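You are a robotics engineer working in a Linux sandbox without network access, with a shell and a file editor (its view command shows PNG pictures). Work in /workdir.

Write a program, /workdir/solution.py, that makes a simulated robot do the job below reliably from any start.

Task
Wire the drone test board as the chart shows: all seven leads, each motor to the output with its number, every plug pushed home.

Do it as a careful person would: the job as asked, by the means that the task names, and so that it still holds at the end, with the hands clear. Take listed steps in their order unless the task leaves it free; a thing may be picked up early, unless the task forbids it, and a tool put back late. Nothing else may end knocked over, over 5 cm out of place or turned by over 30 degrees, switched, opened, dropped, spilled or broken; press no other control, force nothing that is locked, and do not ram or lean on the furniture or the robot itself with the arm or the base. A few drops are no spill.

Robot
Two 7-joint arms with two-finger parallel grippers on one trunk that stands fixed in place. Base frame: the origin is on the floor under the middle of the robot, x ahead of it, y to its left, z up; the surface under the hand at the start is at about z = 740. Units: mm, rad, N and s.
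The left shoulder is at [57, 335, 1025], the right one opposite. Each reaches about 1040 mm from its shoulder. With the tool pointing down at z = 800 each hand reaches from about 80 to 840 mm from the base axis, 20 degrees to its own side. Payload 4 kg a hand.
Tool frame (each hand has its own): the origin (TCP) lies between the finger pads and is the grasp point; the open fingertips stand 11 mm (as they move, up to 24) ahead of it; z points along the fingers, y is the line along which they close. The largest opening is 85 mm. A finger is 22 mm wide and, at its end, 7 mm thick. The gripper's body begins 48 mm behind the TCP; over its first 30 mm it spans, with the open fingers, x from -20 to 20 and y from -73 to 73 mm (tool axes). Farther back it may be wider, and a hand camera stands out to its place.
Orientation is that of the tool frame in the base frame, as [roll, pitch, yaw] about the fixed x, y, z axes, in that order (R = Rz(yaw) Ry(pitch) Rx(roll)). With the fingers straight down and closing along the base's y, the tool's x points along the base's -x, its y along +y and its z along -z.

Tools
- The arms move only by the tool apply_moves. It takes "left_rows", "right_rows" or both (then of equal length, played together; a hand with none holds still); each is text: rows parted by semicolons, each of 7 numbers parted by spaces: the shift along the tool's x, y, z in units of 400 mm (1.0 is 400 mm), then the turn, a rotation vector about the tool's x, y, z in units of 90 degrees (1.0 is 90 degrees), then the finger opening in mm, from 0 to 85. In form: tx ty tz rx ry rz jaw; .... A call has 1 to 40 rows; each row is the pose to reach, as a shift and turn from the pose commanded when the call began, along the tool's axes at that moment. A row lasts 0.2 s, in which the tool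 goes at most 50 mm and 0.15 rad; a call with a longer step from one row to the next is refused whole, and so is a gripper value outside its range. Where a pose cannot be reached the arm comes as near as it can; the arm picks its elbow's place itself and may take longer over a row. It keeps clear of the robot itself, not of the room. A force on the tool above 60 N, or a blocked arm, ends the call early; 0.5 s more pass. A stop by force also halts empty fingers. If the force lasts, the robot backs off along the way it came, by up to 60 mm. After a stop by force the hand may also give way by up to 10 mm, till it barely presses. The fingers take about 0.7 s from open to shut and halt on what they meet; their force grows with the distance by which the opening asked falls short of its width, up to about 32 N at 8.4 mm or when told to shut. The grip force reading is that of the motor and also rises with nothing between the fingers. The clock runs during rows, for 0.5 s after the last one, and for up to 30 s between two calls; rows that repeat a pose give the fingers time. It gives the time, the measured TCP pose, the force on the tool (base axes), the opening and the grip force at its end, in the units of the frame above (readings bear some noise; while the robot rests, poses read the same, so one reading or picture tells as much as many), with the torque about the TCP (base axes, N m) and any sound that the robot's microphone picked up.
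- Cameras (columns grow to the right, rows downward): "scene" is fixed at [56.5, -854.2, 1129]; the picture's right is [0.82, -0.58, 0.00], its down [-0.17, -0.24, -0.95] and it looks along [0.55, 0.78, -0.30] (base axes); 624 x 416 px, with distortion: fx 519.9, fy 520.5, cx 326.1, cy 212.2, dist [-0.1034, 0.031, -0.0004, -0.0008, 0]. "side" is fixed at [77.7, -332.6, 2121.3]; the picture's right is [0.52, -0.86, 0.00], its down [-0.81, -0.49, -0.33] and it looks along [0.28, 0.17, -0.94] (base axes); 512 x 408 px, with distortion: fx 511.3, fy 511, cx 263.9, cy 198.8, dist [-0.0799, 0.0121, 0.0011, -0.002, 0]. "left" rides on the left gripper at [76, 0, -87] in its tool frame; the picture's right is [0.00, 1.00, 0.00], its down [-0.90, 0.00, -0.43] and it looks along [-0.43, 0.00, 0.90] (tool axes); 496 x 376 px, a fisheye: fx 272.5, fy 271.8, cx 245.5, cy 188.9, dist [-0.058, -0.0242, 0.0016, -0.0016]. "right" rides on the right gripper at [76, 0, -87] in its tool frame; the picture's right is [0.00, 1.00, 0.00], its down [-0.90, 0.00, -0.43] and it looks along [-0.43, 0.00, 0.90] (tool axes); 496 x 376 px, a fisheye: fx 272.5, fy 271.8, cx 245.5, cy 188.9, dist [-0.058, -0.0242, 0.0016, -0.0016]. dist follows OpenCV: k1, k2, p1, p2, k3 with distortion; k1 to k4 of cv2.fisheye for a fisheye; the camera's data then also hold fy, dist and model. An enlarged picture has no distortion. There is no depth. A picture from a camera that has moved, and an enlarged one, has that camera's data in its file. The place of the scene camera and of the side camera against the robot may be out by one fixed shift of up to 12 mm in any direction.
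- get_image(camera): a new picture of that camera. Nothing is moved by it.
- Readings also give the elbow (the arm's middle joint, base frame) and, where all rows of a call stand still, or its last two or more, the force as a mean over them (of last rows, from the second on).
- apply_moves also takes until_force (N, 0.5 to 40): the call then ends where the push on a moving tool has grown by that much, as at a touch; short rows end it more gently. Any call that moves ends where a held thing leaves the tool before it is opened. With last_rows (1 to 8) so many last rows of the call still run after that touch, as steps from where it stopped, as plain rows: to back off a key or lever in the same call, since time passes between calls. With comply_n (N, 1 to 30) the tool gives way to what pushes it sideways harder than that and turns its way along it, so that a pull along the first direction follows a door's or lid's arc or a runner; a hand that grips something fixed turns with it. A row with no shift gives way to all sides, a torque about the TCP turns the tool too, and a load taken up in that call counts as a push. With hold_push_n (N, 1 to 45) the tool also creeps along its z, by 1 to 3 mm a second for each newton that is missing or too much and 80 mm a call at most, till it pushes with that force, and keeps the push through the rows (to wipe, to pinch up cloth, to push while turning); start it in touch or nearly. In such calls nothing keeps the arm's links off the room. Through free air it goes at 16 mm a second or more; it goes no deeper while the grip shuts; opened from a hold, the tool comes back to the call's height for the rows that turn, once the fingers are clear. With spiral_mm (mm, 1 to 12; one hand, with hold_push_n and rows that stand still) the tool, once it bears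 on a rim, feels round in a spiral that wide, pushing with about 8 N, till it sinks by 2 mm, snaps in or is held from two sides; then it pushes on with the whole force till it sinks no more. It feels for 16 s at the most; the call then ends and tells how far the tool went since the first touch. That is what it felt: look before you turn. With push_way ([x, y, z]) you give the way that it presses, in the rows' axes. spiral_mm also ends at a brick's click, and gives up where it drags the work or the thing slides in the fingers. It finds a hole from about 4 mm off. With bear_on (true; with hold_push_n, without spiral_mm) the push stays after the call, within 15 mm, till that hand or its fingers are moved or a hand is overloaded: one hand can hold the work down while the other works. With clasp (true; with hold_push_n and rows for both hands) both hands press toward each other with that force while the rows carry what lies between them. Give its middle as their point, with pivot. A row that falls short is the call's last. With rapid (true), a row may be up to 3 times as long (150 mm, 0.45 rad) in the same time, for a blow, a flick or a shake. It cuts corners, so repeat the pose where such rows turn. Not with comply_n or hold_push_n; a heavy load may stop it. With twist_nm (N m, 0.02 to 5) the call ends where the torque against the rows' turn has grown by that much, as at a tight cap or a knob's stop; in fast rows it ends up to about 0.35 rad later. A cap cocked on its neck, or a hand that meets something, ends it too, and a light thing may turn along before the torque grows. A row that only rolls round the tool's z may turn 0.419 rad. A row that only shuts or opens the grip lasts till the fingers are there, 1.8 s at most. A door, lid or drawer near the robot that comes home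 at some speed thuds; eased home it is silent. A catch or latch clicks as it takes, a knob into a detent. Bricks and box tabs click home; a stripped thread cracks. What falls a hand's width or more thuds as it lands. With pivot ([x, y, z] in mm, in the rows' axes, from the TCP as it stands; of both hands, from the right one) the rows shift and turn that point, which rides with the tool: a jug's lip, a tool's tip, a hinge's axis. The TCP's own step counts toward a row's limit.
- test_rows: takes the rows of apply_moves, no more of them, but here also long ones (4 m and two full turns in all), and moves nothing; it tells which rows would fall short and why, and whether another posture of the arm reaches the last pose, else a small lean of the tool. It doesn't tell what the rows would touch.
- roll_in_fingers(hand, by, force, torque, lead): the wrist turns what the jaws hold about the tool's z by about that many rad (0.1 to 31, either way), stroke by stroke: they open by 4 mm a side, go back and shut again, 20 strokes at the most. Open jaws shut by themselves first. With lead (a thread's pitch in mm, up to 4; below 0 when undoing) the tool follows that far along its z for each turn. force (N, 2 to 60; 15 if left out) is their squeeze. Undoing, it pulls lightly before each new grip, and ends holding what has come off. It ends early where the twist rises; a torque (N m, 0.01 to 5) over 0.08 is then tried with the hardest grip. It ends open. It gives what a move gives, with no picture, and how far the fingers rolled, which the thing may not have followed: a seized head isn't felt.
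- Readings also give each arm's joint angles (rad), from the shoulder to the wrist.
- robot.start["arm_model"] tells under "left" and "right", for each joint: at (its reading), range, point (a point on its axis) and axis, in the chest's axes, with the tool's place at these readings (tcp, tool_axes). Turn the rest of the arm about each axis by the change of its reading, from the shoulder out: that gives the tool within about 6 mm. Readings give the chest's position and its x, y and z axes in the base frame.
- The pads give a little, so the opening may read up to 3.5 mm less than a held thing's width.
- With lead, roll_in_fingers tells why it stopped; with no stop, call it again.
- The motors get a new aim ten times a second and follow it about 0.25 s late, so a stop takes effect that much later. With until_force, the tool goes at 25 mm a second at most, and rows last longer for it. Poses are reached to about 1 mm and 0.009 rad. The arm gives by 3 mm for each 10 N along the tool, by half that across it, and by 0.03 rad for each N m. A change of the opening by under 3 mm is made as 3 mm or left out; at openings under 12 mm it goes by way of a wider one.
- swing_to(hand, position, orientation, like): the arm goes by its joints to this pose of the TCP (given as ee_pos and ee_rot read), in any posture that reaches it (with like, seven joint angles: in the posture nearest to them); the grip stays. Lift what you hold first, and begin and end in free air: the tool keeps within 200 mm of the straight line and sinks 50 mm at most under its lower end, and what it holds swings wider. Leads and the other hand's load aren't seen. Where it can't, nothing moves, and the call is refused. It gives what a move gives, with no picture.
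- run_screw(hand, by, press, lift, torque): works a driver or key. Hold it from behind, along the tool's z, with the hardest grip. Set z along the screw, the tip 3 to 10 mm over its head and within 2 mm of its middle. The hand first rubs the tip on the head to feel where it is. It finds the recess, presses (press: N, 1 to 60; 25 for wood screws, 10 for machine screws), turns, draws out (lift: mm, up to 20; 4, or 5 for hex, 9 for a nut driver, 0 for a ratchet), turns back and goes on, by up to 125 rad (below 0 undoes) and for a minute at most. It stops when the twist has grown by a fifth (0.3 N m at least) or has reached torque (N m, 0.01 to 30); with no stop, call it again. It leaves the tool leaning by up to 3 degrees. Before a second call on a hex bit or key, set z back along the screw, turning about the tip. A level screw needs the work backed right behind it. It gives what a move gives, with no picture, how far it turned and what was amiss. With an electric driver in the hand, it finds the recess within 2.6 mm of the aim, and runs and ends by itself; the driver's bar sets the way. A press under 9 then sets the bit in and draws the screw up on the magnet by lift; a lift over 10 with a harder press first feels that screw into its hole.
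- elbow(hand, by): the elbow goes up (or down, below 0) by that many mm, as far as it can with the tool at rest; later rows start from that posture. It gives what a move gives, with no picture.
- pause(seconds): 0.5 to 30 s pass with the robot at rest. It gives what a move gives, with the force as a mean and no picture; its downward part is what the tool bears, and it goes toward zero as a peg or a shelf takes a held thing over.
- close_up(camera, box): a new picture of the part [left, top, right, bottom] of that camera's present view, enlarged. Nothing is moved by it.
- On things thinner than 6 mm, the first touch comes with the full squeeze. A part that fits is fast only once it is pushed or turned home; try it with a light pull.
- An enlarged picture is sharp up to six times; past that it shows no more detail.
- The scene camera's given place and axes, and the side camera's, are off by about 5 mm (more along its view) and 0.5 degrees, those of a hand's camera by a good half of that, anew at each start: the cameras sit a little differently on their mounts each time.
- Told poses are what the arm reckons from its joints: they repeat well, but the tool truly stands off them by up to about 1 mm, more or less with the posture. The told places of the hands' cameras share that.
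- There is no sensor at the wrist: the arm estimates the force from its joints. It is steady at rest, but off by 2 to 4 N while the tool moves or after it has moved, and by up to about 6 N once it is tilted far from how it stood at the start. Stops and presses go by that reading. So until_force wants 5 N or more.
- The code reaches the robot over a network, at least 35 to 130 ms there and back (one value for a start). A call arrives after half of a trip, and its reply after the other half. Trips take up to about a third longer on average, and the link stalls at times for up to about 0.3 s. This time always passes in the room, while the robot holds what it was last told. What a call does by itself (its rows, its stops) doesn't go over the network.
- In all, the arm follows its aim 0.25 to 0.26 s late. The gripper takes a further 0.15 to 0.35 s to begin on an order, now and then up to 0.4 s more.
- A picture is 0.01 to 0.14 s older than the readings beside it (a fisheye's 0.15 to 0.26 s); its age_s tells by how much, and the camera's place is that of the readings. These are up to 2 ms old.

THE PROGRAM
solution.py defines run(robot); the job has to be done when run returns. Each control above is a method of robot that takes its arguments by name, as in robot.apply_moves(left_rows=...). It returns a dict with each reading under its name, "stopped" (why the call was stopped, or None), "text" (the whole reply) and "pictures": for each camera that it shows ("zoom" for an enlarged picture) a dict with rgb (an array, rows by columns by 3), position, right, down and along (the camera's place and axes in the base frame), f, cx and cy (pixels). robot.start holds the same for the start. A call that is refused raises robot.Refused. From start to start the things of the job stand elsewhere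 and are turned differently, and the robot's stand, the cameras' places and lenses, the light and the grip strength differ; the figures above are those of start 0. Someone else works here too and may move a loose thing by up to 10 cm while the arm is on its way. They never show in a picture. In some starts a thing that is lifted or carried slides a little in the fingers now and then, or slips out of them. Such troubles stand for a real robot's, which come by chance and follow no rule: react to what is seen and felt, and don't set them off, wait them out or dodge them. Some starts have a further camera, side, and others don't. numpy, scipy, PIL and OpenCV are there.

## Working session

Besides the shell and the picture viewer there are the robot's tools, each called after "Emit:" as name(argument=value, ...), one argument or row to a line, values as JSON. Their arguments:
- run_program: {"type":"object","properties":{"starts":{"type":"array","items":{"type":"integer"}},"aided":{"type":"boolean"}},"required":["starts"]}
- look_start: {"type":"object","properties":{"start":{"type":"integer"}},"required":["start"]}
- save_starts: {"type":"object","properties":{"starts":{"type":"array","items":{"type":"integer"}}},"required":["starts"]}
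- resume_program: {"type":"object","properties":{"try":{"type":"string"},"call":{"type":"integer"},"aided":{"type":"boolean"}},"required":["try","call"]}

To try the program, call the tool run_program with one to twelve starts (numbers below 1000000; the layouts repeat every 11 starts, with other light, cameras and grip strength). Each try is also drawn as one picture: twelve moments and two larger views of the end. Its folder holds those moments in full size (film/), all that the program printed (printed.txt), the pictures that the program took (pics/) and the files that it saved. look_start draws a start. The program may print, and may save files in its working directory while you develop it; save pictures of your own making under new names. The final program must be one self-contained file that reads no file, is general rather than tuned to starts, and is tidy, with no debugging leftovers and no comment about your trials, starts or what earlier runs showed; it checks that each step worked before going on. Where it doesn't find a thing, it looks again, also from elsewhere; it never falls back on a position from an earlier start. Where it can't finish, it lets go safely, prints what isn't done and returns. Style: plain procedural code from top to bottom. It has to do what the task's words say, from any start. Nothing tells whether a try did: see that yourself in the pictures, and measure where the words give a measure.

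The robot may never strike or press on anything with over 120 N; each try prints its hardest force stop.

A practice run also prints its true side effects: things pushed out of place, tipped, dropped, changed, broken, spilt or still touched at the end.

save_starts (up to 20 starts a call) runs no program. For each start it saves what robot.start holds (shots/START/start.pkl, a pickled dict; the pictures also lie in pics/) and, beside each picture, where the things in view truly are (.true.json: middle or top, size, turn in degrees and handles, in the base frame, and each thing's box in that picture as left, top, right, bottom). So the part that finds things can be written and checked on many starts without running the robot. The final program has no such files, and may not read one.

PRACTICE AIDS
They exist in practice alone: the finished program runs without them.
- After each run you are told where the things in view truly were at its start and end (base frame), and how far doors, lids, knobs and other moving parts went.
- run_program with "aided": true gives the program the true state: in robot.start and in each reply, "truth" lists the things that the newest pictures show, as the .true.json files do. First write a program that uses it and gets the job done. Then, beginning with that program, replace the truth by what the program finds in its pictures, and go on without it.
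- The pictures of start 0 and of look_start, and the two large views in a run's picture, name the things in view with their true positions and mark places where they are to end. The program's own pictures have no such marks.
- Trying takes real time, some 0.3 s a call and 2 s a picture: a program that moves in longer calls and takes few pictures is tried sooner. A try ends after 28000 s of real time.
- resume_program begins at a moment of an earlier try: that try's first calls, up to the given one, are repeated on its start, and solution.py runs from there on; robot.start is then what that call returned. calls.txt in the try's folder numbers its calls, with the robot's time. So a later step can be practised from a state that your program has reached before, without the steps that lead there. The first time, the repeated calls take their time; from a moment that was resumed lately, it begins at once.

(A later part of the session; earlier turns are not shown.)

View /workdir/v/all_scene.png

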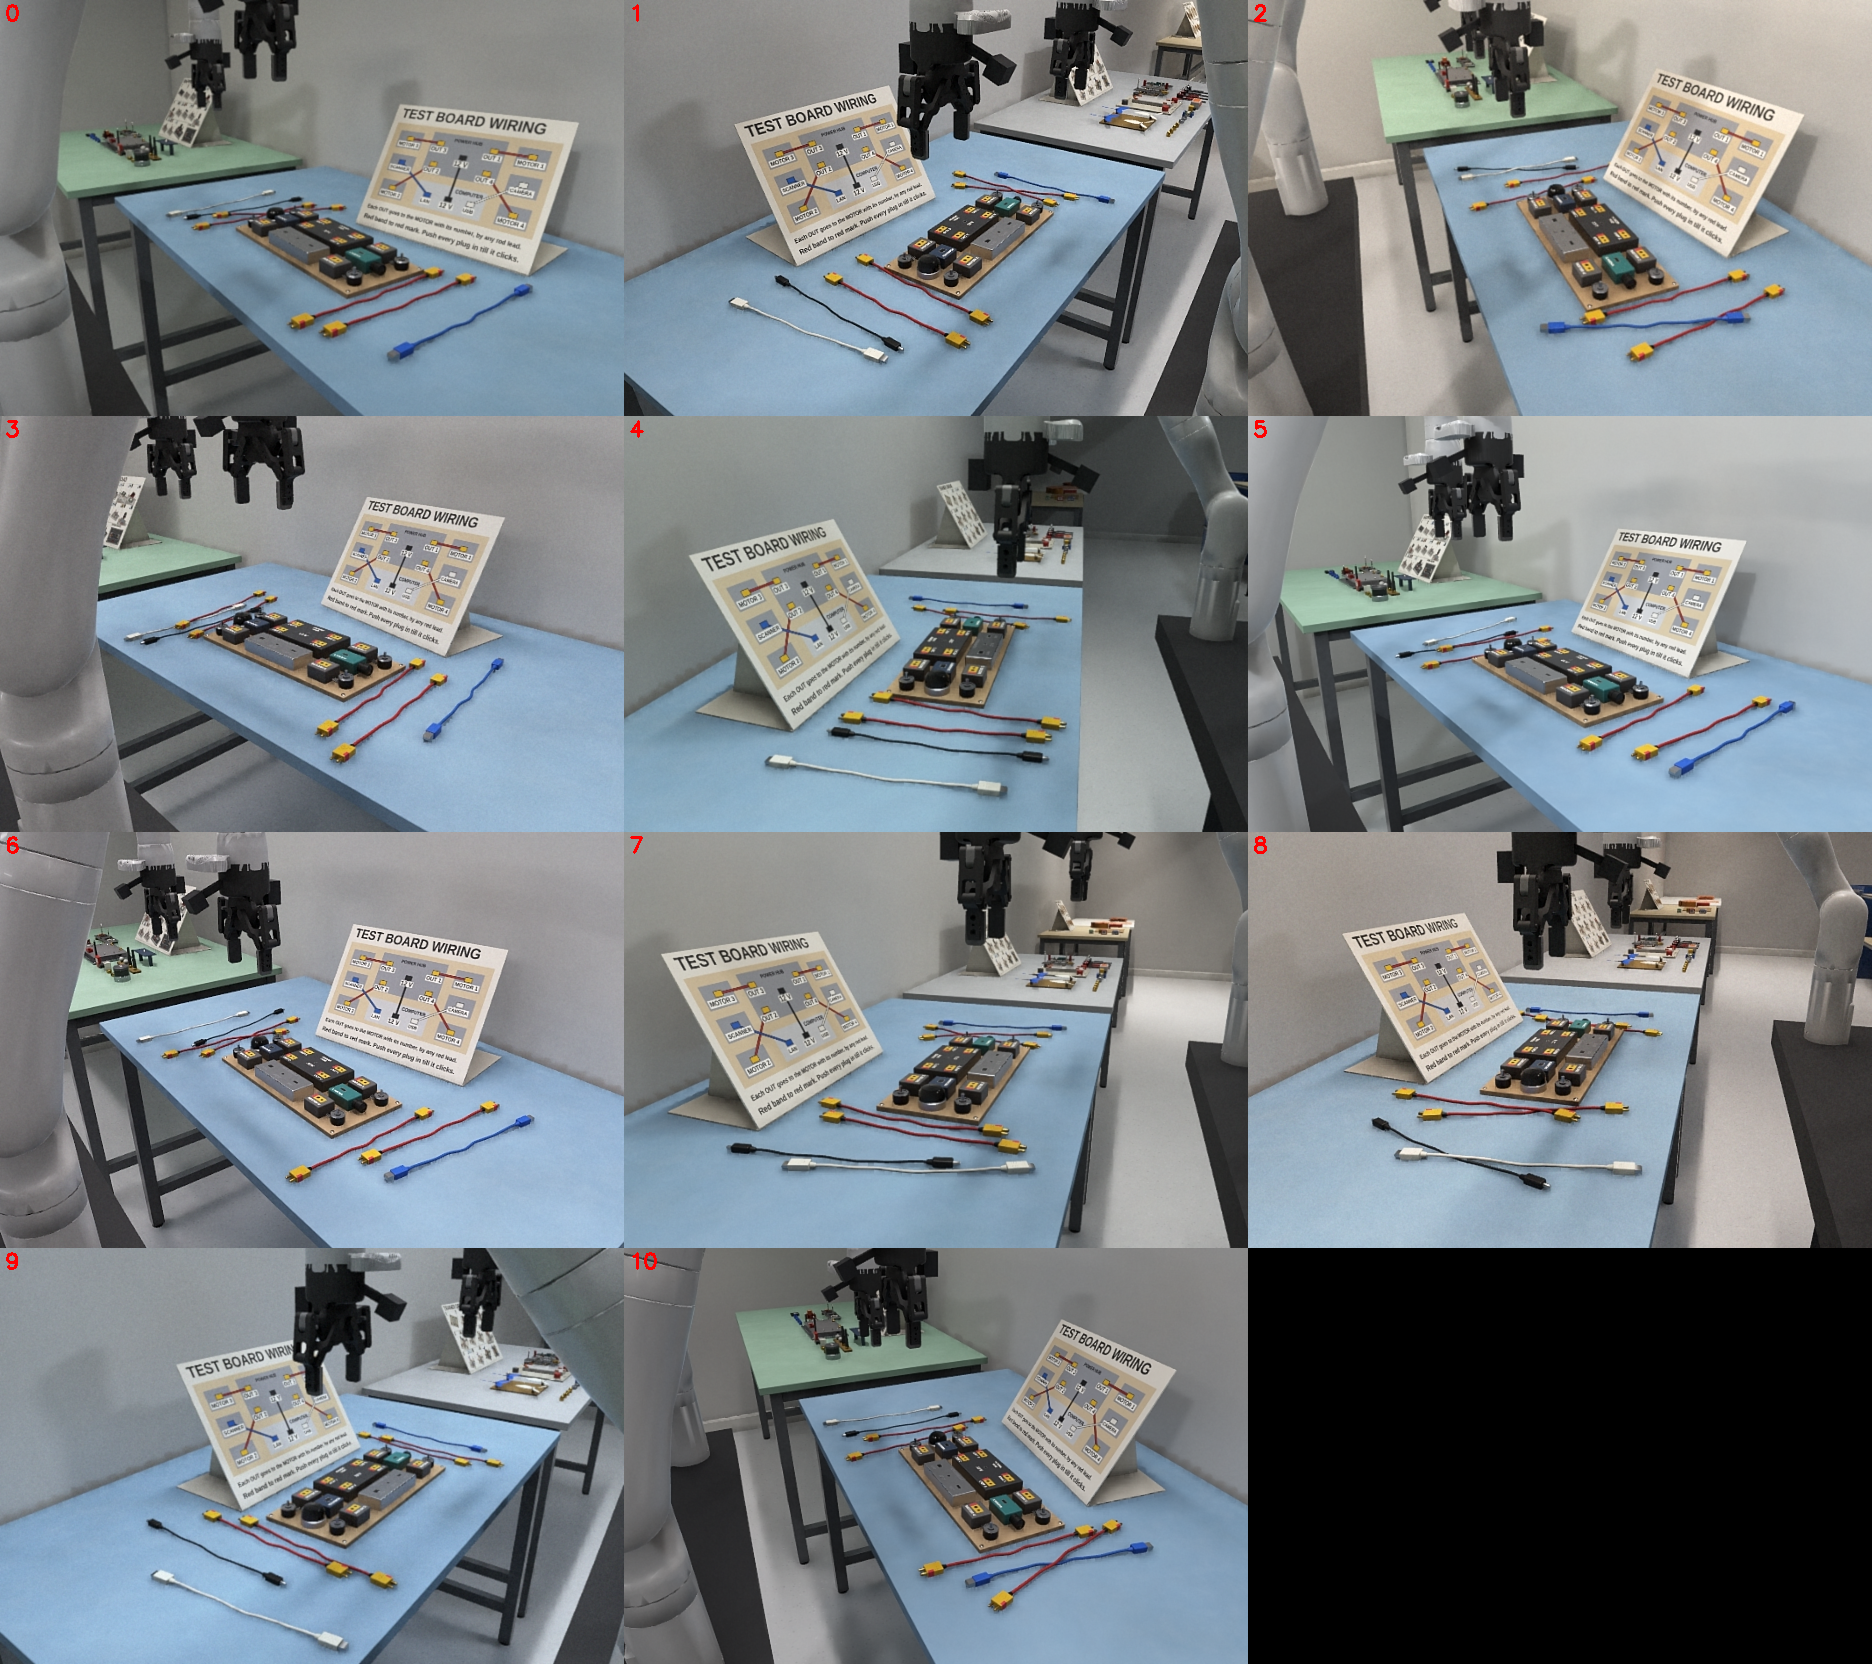

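View /workdir/v/all_right.png

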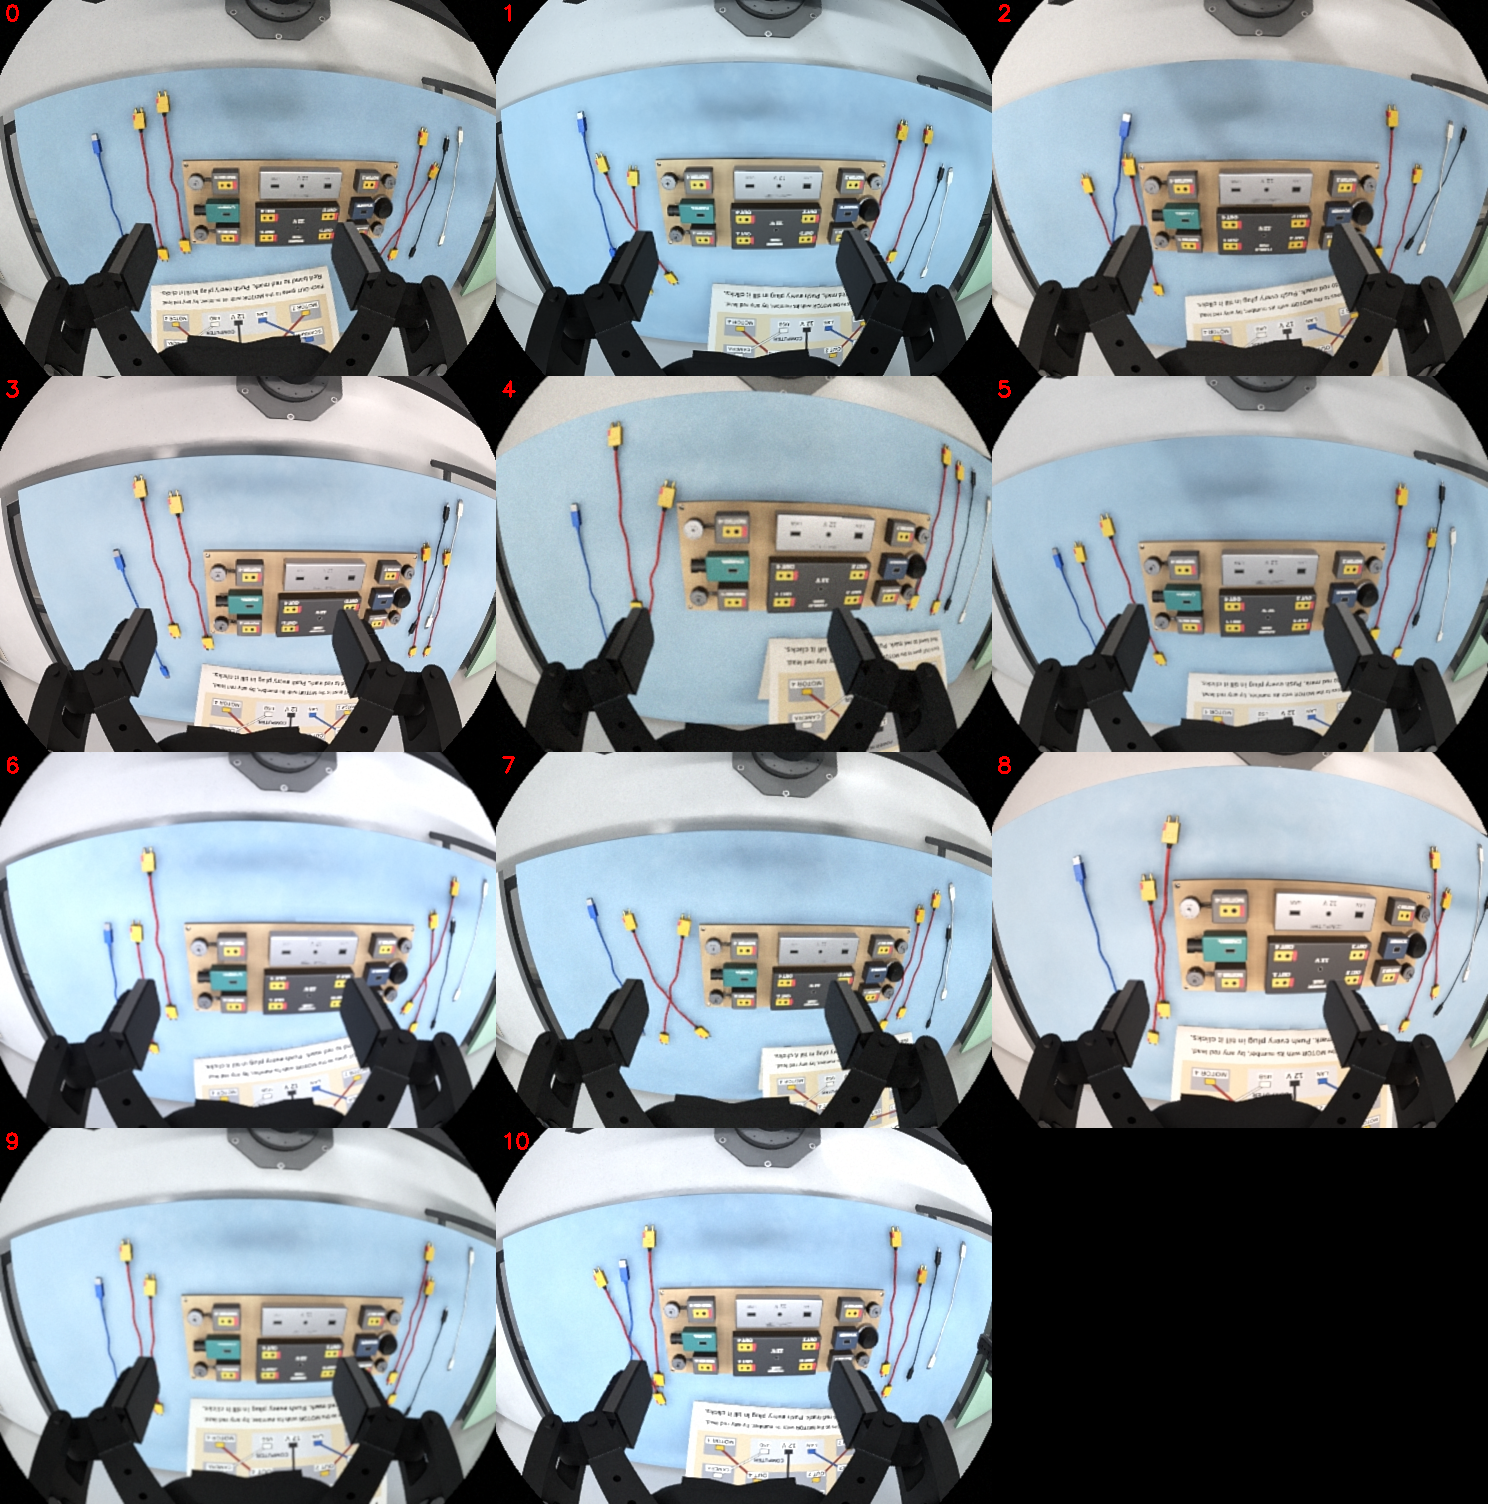

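```bash
cd /workdir; mkdir -p dev; cat > dev/base.py <<'EOF'
import numpy as np, cv2, pickle, time
from scipy.spatial.transform import Rotation as Rot

class S: pass
def pose(r,h):
    return np.array(r[h+'_ee_pos'],float), Rot.from_euler('xyz',r[h+'_ee_rot']).as_matrix()
def down(yaw=0.0,tilt=0.0):
    # yaw 0: start orientation; tilt about tool y
    return Rot.from_euler('z',yaw).as_matrix()@np.diag([-1.,1,-1])@Rot.from_euler('y',tilt).as_matrix()
def rows(p0,R0,p1,R1,jaw,step=45,rstep=0.14,extra=0):
    d=R0.T@(np.array(p1,float)-p0); rv=Rot.from_matrix(R0.T@R1).as_rotvec()
    n=max(1,int(np.ceil(max(np.linalg.norm(d)/step,np.linalg.norm(rv)/rstep))))
    return [np.r_[d*min(i,n)/n/400,rv*min(i,n)/n/(np.pi/2),jaw] for i in range(1,n+1+extra)]
def txt(rs): return '; '.join(' '.join('%.6f'%v for v in r) for r in rs)
def go(robot,h,p,R,jaw,step=45,extra=0,**kw):
    p0,R0=pose(S.r,h)
    S.r=robot.apply_moves(**{h+'_rows':txt(rows(p0,R0,p,R,jaw,step,extra=extra))},**kw)
    return S.r
def brief(r,h):
    return 't=%.1f %s p=%s rot=%s F=%s T=%s w=%.1f gf=%.1f stop=%s'%(r['t'],h,r[h+'_ee_pos'],r[h+'_ee_rot'],r[h+'_force'],r[h+'_wrist_torque'],r[h+'_gripper_width'],r[h+'_finger_force'],r['stopped'])
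def keep(name,pic):
    pickle.dump(dict(pic),open(name+'.pkl','wb')); cv2.imwrite(name+'.png',pic['rgb'][:,:,::-1])
EOF
cat dev/base.py > solution.py; cat >> solution.py <<'EOF'
def run(robot):
    S.r=robot.start
    t0=time.time()
    r=robot.close_up(camera='scene',box=[350,90,590,290]); print(r['text'],r.keys(),time.time()-t0); keep('chart',r['pictures']['zoom'])
    print({k:(v if k!='rgb' else v.shape) for k,v in r['pictures']['zoom'].items()})
    t0=time.time()
    r=go(robot,'right',[560,-30,900],down(0),85); print(r['text'],r.keys(),r['pictures'].keys(),time.time()-t0)
    r=robot.get_image(camera='right'); print(r['text']); keep('a',r['pictures']['right'])
    for i,b in enumerate([[60,30,220,200],[170,30,330,200],[280,30,440,200]]):
        r=robot.close_up(camera='right',box=b); keep('b%d'%i,r['pictures']['zoom'])
        print({k:(v if k!='rgb' else v.shape) for k,v in r['pictures']['zoom'].items()})
    r=go(robot,'left',[470,290,820],down(0),85)
    r=robot.get_image(camera='left'); keep('c',r['pictures']['left'])
    r=robot.close_up(camera='left',box=[100,60,400,280]); keep('c1',r['pictures']['zoom'])
    r=go(robot,'right',[420,-350,830],down(0),85)
    r=robot.close_up(camera='right',box=[100,60,400,280]); keep('d1',r['pictures']['zoom'])
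EOF
```

```text
(no output)
```

Emit:
run_program(
  starts=[0],
  aided=true,
)

```text
start 0: the program ran to its end; ended at 8 s after 11 calls; force stops 0; side effects: none; picture: runs/002_start0/film.png
truly, at the start (base frame, mm): red power lead middle [605.0, 208.0, 745.0]; yellow power plug middle [461.0, 210.0, 745.0], turned -92.0 degrees; yellow power plug middle [749.0, 210.0, 746.0], turned -89.0 degrees; red power lead middle [558.0, -275.0, 743.0]; yellow power plug middle [414.0, -281.0, 745.0], turned -88.0 degrees; yellow power plug middle [702.0, -269.0, 745.0], turned -88.0 degrees; red power lead middle [666.0, 209.0, 743.0]; yellow power plug middle [533.0, 262.0, 745.0], turned -111.0 degrees; yellow power plug middle [799.0, 154.0, 745.0], turned -112.0 degrees; red power lead middle [583.0, -324.0, 743.0]; yellow power plug middle [439.0, -327.0, 745.0], turned -89.0 degrees; yellow power plug middle [727.0, -322.0, 745.0], turned -89.0 degrees; black barrel lead middle [611.0, 283.0, 743.0]; black barrel plug middle [467.0, 290.0, 745.0], turned -92.0 degrees; black barrel plug middle [755.0, 277.0, 745.0], turned -92.0 degrees; blue network lead middle [625.0, -417.0, 744.0]
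truly, at the end (base frame, mm): red power lead middle [605.0, 208.0, 745.0]; yellow power plug middle [461.0, 210.0, 745.0], turned -92.0 degrees; yellow power plug middle [749.0, 210.0, 746.0], turned -89.0 degrees; red power lead middle [558.0, -275.0, 743.0]; yellow power plug middle [414.0, -281.0, 745.0], turned -88.0 degrees; yellow power plug middle [702.0, -269.0, 745.0], turned -88.0 degrees; red power lead middle [666.0, 209.0, 743.0]; yellow power plug middle [533.0, 262.0, 745.0], turned -111.0 degrees; yellow power plug middle [799.0, 154.0, 745.0], turned -112.0 degrees; red power lead middle [583.0, -324.0, 743.0]; yellow power plug middle [439.0, -327.0, 745.0], turned -89.0 degrees; yellow power plug middle [727.0, -322.0, 745.0], turned -89.0 degrees; black barrel lead middle [611.0, 283.0, 743.0]; black barrel plug middle [467.0, 290.0, 745.0], turned -92.0 degrees; black barrel plug middle [755.0, 277.0, 745.0], turned -92.0 degrees; blue network lead middle [625.0, -417.0, 744.0]
2.01 times; it has an f, cx and cy of its own dict_keys(['stopped', 'text', '2.01 times; it has an f, cx and cy of its own', 'truth', 'pictures']) 0.543057918548584
{'position': array([  56.5, -854.2, 1129. ]), 'right': array([ 0.8176, -0.5757,  0.    ]), 'down': array([-0.1715, -0.2436, -0.9546]), 'along': array([ 0.5496,  0.7805, -0.2979]), 'f': 1043.8, 'cx': 14.1, 'cy': 252.9, 'age_s': 0.041, 'rgb': (414, 624, 3)}
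t: 2.6
left_ee_pos: [539.9, 319.2, 1004.4]
left_ee_rot: [-3.141, 0.0, -3.14]
left_force: [0.4, 0.1, -0.5]
left_wrist_torque: [-0.09, 0.0, -0.09]
left_gripper_width: 85.1
left_finger_force: 0.1
left_joint angles: [-0.496, 0.593, -0.894, 1.405, 0.463, 1.36, 2.731]
left_elbow: [259.1, 447.1, 1377.0]
right_ee_pos: [560.4, -30.9, 901.0]
right_ee_rot: [-3.141, 0.0, -3.142]
right_force: [-0.6, -1.0, 0.0]
right_wrist_torque: [0.38, -0.06, -0.15]
right_gripper_width: 85.1
right_finger_force: 0.1
right_joint angles: [0.309, 0.819, -0.475, 1.176, 0.363, 1.227, 2.367]
right_elbow: [353.0, -243.1, 1313.8]
right joints allow a turn about the tool's z of: [6.283, -0.873]
chest position: [-0.0, -0.1, 1024.8]
chest axes: [[1.0, 0.0, 0.0], [0.0, 1.0, 0.0], [0.0, 0.0, 1.0]] dict_keys(['stopped', 'text', 't', 'left_ee_pos', 'left_ee_rot', 'left_force', 'left_wrist_torque', 'left_gripper_width', 'left_finger_force', 'left_joint angles', 'left_elbow', 'right_ee_pos', 'right_ee_rot', 'right_force', 'right_wrist_torque', 'right_gripper_width', 'right_finger_force', 'right_joint angles', 'right_elbow', "right joints allow a turn about the tool's z of", 'chest position', 'chest axes', 'truth', 'pictures']) dict_keys([]) 0.9013228416442871
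taken
{'position': array([483.8, -31.6, 986.9]), 'right': array([-1.8e-03,  1.0e+00, -5.0e-04]), 'down': array([0.9023, 0.0017, 0.4311]), 'along': array([ 4.311e-01,  3.000e-04, -9.023e-01]), 'f': 488.2, 'cx': 541.8, 'cy': 468.0, 'age_s': 0.233, 'rgb': (496, 496, 3)}
{'position': array([483.7, -31.6, 986.9]), 'right': array([-1.8e-03,  1.0e+00, -5.0e-04]), 'down': array([0.9023, 0.0018, 0.4311]), 'along': array([ 4.311e-01,  3.000e-04, -9.023e-01]), 'f': 650.5, 'cx': 233.2, 'cy': 468.1, 'age_s': 0.223, 'rgb': (496, 496, 3)}
{'position': array([483.7, -31.6, 986.9]), 'right': array([-1.9e-03,  1.0e+00, -5.0e-04]), 'down': array([0.9023, 0.0019, 0.4311]), 'along': array([ 4.311e-01,  3.000e-04, -9.023e-01]), 'f': 452.7, 'cx': -57.9, 'cy': 462.7, 'age_s': 0.236, 'rgb': (496, 496, 3)}
```

```bash
cd /workdir; ls -R runs | head -60; cat runs/002_start0/calls.txt; cd runs/002_start0; python3 -c "
import cv2,numpy as np
a=[cv2.imread(f'b{i}.png') for i in range(3)]
cv2.imwrite('../../v/t1.png',np.hstack(a))
a=[cv2.imread(f'{i}.png') for i in ['a','c']]
b=[cv2.imread(f'{i}.png') for i in ['c1','d1']]
cv2.imwrite('../../v/t2.png',np.vstack([np.hstack(a),np.hstack(b)]))
"
```

```text
runs:
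002_start0

runs/002_start0:
a.pkl
a.png
b0.pkl
b0.png
b1.pkl
b1.png
b2.pkl
b2.png
c.pkl
c.png
c1.pkl
c1.png
calls.txt
chart.pkl
chart.png
d1.pkl
d1.png
film
film.png
pics
printed.txt
solution.py

runs/002_start0/film:
00_0s.png
01_0s.png
02_0s.png
03_5s.png
04_5s.png
05_5s.png
06_5s.png
07_5s.png
08_5s.png
09_8s.png
10_8s.png
11_8s.png

runs/002_start0/pics:
000_left.json
000_left.png
000_right.json
000_right.png
000_scene.json
000_scene.png
000_side.json
000_side.png
001_zoom.json
001_zoom.png
003_right.json
003_right.png
004_zoom.json
004_zoom.png
005_zoom.json
005_zoom.png
006_zoom.json
006_zoom.png
1 0.1 s close_up
2 2.6 s apply_moves
3 2.7 s get_image
4 2.8 s close_up
5 2.9 s close_up
6 2.9 s close_up
7 5.3 s apply_moves
8 5.3 s get_image
9 5.4 s close_up
10 8.4 s apply_moves
11 8.4 s close_up
```

View /workdir/runs/002_start0/chart.png

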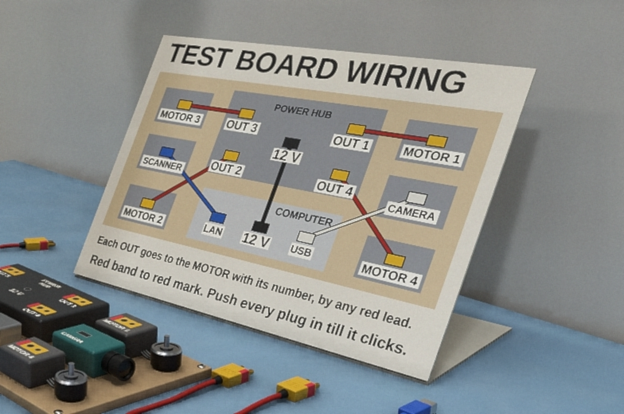

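View /workdir/v/t1.png

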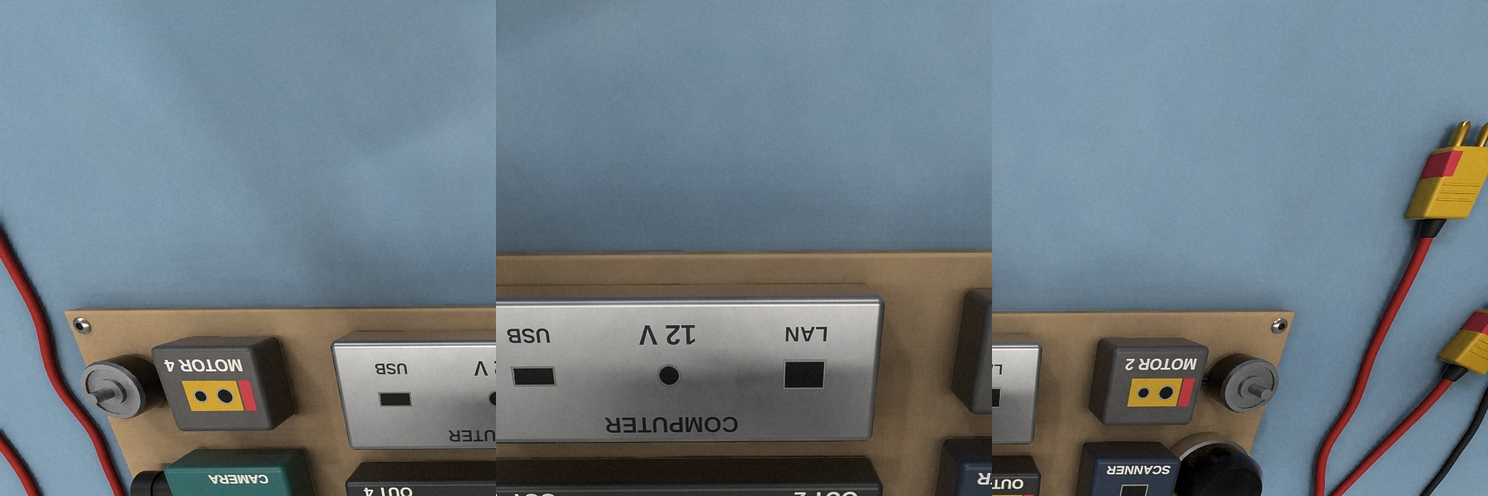

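View /workdir/v/t2.png

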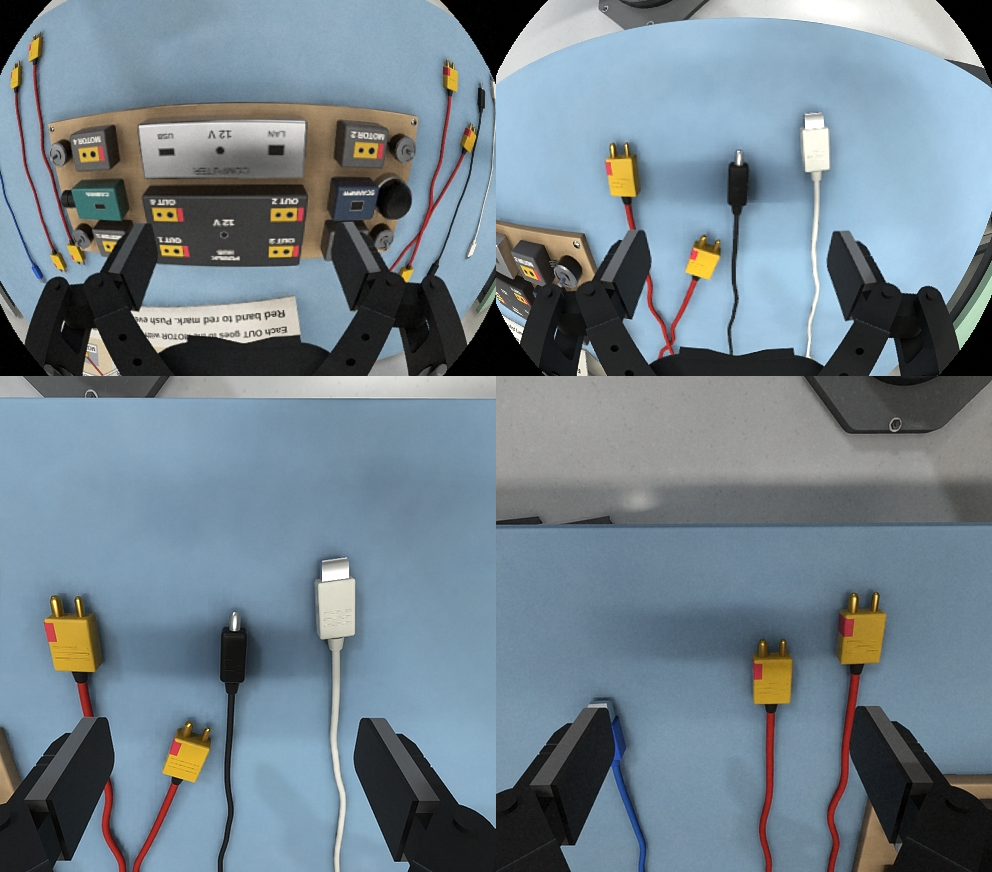

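```bash
cd /workdir; cat dev/base.py > solution.py; cat >> solution.py <<'EOF'
def px(pic,P):
    d=np.array(P,float)-pic['position']; v=np.array([d@pic['right'],d@pic['down'],d@pic['along']])
    uv,_=cv2.fisheye.projectPoints(v.reshape(1,1,3),np.zeros(3),np.zeros(3),np.array([[pic['f'],0,pic['cx']],[0,pic['fy'],pic['cy']],[0,0,1]]),np.array(pic['dist'],float))
    return uv.ravel()
def zoom(robot,h,P,half,name):
    pic=dict(robot.start['pictures'][h]); p0,R0=pose(robot.start,h); p,R=pose(S.r,h); M=R@R0.T
    pic['position']=p+M@(pic['position']-p0)
    for k in ('right','down','along'): pic[k]=M@pic[k]
    u,v=px(pic,P)
    b=[int(max(0,u-half)),int(max(0,v-half*.75)),int(min(495,u+half)),int(min(375,v+half*.75))]
    r=robot.close_up(camera=h,box=b); keep(name,r['pictures']['zoom'])
def look(robot,h,P,dist,yaw,tilt,half,name):
    R=down(yaw,tilt); al=R@np.array([-.43,0,.9]); dn=R@np.array([-.9,0,-.43])
    v=al*np.cos(.1)-dn*np.sin(.1)
    c=np.array(P,float)-dist*v
    p=c-R@np.array([76,0,-87.])
    r=go(robot,h,p,R,85); print(name,np.round(p),brief(r,h))
    zoom(robot,h,P,half,name)
def run(robot):
    S.r=robot.start
    go(robot,'left',[450,400,1000],down(0),85)
    i=0
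    for tilt in (0.33,-0.25):
      for y in (-130,-25,80):
        for x in (610,690):
            look(robot,'right',[x,y,770],230,0,tilt,80,'e%d'%i); i+=1
    look(robot,'right',[715,-295,745],200,0,0.0,70,'far_r')
    look(robot,'right',[770,-410,745],190,0,0.0,42,'far_blue')
    look(robot,'right',[480,-425,745],190,0,0.33,42,'near_blue')
    look(robot,'right',[480,-425,745],200,1.2,-0.5,42,'near_blue_side')
    look(robot,'right',[414,-281,745],190,0,0.33,42,'near_red')
    look(robot,'right',[414,-281,745],200,1.2,-0.5,42,'near_red_side')
    go(robot,'right',[450,-350,1000],down(0),85)
    look(robot,'left',[467,290,745],190,0,0.33,42,'near_black')
    look(robot,'left',[450,342,745],190,0,0.33,42,'near_white')
    look(robot,'left',[450,342,745],200,1.2,-0.5,42,'near_white_side')
    look(robot,'left',[760,260,745],220,0,-0.2,140,'far_l')
EOF
```

```text
(no output)
```

Emit:
run_program(
  starts=[0],
)

```text
start 0: the program ran to its end; ended at 45 s after 46 calls; force stops 0; side effects: none; picture: runs/003_start0/film.png
truly, at the start (base frame, mm): red power lead middle [605.0, 208.0, 745.0]; yellow power plug middle [461.0, 210.0, 745.0], turned -92.0 degrees; yellow power plug middle [749.0, 210.0, 746.0], turned -89.0 degrees; red power lead middle [558.0, -275.0, 743.0]; yellow power plug middle [414.0, -281.0, 745.0], turned -88.0 degrees; yellow power plug middle [702.0, -269.0, 745.0], turned -88.0 degrees; red power lead middle [666.0, 209.0, 743.0]; yellow power plug middle [533.0, 262.0, 745.0], turned -111.0 degrees; yellow power plug middle [799.0, 154.0, 745.0], turned -112.0 degrees; red power lead middle [583.0, -324.0, 743.0]; yellow power plug middle [439.0, -327.0, 745.0], turned -89.0 degrees; yellow power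 plug middle [727.0, -322.0, 745.0], turned -89.0 degrees; black barrel lead middle [611.0, 283.0, 743.0]; black barrel plug middle [467.0, 290.0, 745.0], turned -92.0 degrees; black barrel plug middle [755.0, 277.0, 745.0], turned -92.0 degrees; blue network lead middle [625.0, -417.0, 744.0]
truly, at the end (base frame, mm): red power lead middle [605.0, 208.0, 745.0]; yellow power plug middle [461.0, 210.0, 745.0], turned -92.0 degrees; yellow power plug middle [749.0, 210.0, 746.0], turned -89.0 degrees; red power lead middle [558.0, -275.0, 743.0]; yellow power plug middle [414.0, -281.0, 745.0], turned -88.0 degrees; yellow power plug middle [702.0, -269.0, 745.0], turned -88.0 degrees; red power lead middle [666.0, 209.0, 743.0]; yellow power plug middle [533.0, 262.0, 745.0], turned -111.0 degrees; yellow power plug middle [799.0, 154.0, 745.0], turned -112.0 degrees; red power lead middle [583.0, -324.0, 743.0]; yellow power plug middle [439.0, -327.0, 745.0], turned -89.0 degrees; yellow power plug middle [727.0, -322.0, 745.0], turned -89.0 degrees; black barrel lead middle [611.0, 283.0, 743.0]; black barrel plug middle [467.0, 290.0, 745.0], turned -92.0 degrees; black barrel plug middle [755.0, 277.0, 745.0], turned -92.0 degrees; blue network lead middle [625.0, -417.0, 744.0]
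.1 stop=None
e6 [ 576. -130.  894.] t=11.1 right p=[576.6, -130.0, 894.7] rot=[3.137, 0.25, 3.135] F=[-0.9, -0.3, -0.2] T=[0.01, -0.09, -0.15] w=85.1 gf=0.1 stop=None
e7 [ 656. -130.  894.] t=12.1 right p=[656.5, -129.4, 893.2] rot=[-3.139, 0.246, -3.136] F=[0.8, 0.7, -0.9] T=[0.07, 0.12, -0.02] w=85.1 gf=0.2 stop=None
e8 [576. -25. 894.] t=13.4 right p=[576.7, -25.9, 894.8] rot=[-3.137, 0.255, -3.141] F=[-0.1, 1.1, -0.8] T=[0.04, -0.18, -0.2] w=85.1 gf=0.1 stop=None
e9 [656. -25. 894.] t=14.4 right p=[655.9, -25.0, 893.6] rot=[3.136, 0.244, -3.14] F=[-1.0, 1.3, 0.0] T=[-0.01, -0.19, -0.06] w=85.1 gf=0.1 stop=None
e10 [576.  80. 894.] t=15.7 right p=[577.2, 80.7, 894.4] rot=[3.141, 0.255, 3.134] F=[0.5, -0.1, -0.6] T=[0.22, -0.06, -0.04] w=85.1 gf=0.1 stop=None
e11 [656.  80. 894.] t=16.9 right p=[656.2, 79.9, 894.2] rot=[-3.138, 0.248, -3.135] F=[0.0, 0.1, -0.2] T=[0.06, -0.28, 0.01] w=85.1 gf=0.1 stop=None
far_r [ 723. -295.  846.] t=19.3 right p=[722.2, -294.0, 845.3] rot=[3.136, 0.002, 3.141] F=[0.8, 1.2, 0.5] T=[-0.13, 0.06, -0.12] w=85.1 gf=0.0 stop=None
far_blue [ 782. -410.  836.] t=22.1 right p=[774.2, -395.3, 837.8] rot=[-3.14, 0.002, -3.141] F=[-0.5, 0.3, 0.4] T=[0.1, 0.07, -0.1] w=85.1 gf=0.0 stop=None
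near_blue [ 521. -425.  828.] t=24.1 right p=[520.1, -424.4, 828.4] rot=[-3.14, -0.325, 3.14] F=[1.0, -0.3, 1.1] T=[0.22, 0.15, -0.16] w=85.1 gf=0.0 stop=None
near_blue_side [ 465. -463.  837.] t=26.6 right p=[486.7, -447.4, 833.5] rot=[3.009, 0.176, -2.44] F=[1.4, 0.9, 1.4] T=[-0.06, 0.21, -0.07] w=85.1 gf=0.0 stop=None
near_red [ 455. -281.  828.] t=28.7 right p=[454.0, -280.8, 826.9] rot=[-3.131, -0.325, 3.14] F=[0.5, -1.0, 0.2] T=[0.3, -0.05, -0.03] w=85.1 gf=0.0 stop=None
near_red_side [ 399. -319.  837.] t=32.0 right p=[398.6, -318.0, 837.8] rot=[3.136, 0.506, -1.95] F=[1.8, -0.1, -1.6] T=[0.22, 0.13, 0.17] w=85.1 gf=0.1 stop=None
near_black [508. 290. 828.] t=37.0 left p=[506.8, 290.5, 828.3] rot=[3.138, -0.328, -3.142] F=[1.1, -0.9, 1.4] T=[0.24, 0.0, 0.06] w=85.1 gf=0.0 stop=None
near_white [491. 342. 828.] t=38.7 left p=[490.9, 341.6, 827.0] rot=[-3.14, -0.333, 3.14] F=[0.8, -0.8, 0.8] T=[0.16, 0.02, 0.06] w=85.1 gf=0.1 stop=None
near_white_side [435. 304. 837.] t=41.6 left p=[435.7, 304.4, 837.4] rot=[-3.14, 0.503, -1.936] F=[0.0, -0.3, -1.3] T=[0.2, 0.01, 0.01] w=85.1 gf=0.1 stop=None
far_l [738. 260. 862.] t=44.5 left p=[738.1, 258.8, 862.3] rot=[-3.14, 0.201, 3.14] F=[-1.6, -0.7, -0.3] T=[-0.14, -0.12, 0.13] w=85.1 gf=0.0 stop=None
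```

```bash
cd /workdir; cat > dev/mont.py <<'EOF'
import sys,cv2,numpy as np,os
def mont(files,out,cols=3,scale=1.0,label=True):
    ims=[]
    for f in files:
        im=cv2.imread(f) if isinstance(f,str) else f
        if scale!=1: im=cv2.resize(im,None,fx=scale,fy=scale,interpolation=cv2.INTER_AREA if scale<1 else cv2.INTER_CUBIC)
        if label and isinstance(f,str): cv2.putText(im,os.path.basename(f)[:-4],(3,14),0,0.5,(0,0,255),1)
        ims.append(im)
    H=max(i.shape[0] for i in ims);W=max(i.shape[1] for i in ims)
    o=np.zeros((H*((len(ims)+cols-1)//cols),W*min(cols,len(ims)),3),np.uint8)
    for i,im in enumerate(ims): o[(i//cols)*H:(i//cols)*H+im.shape[0],(i%cols)*W:(i%cols)*W+im.shape[1]]=im
    cv2.imwrite(out,o)
if __name__=='__main__':
    mont(sys.argv[4:],sys.argv[1],int(sys.argv[2]),float(sys.argv[3]))
EOF
R=runs/003_start0; python3 dev/mont.py v/t1.png 3 1 $R/{far_r,far_blue,near_blue,near_blue_side,near_red,near_red_side,near_black,near_white,near_white_side,far_l}.png;  python3 dev/mont.py v/t2.png 3 1 $R/e{0,2,4,1,3,5}.png
```

```text
(no output)
```

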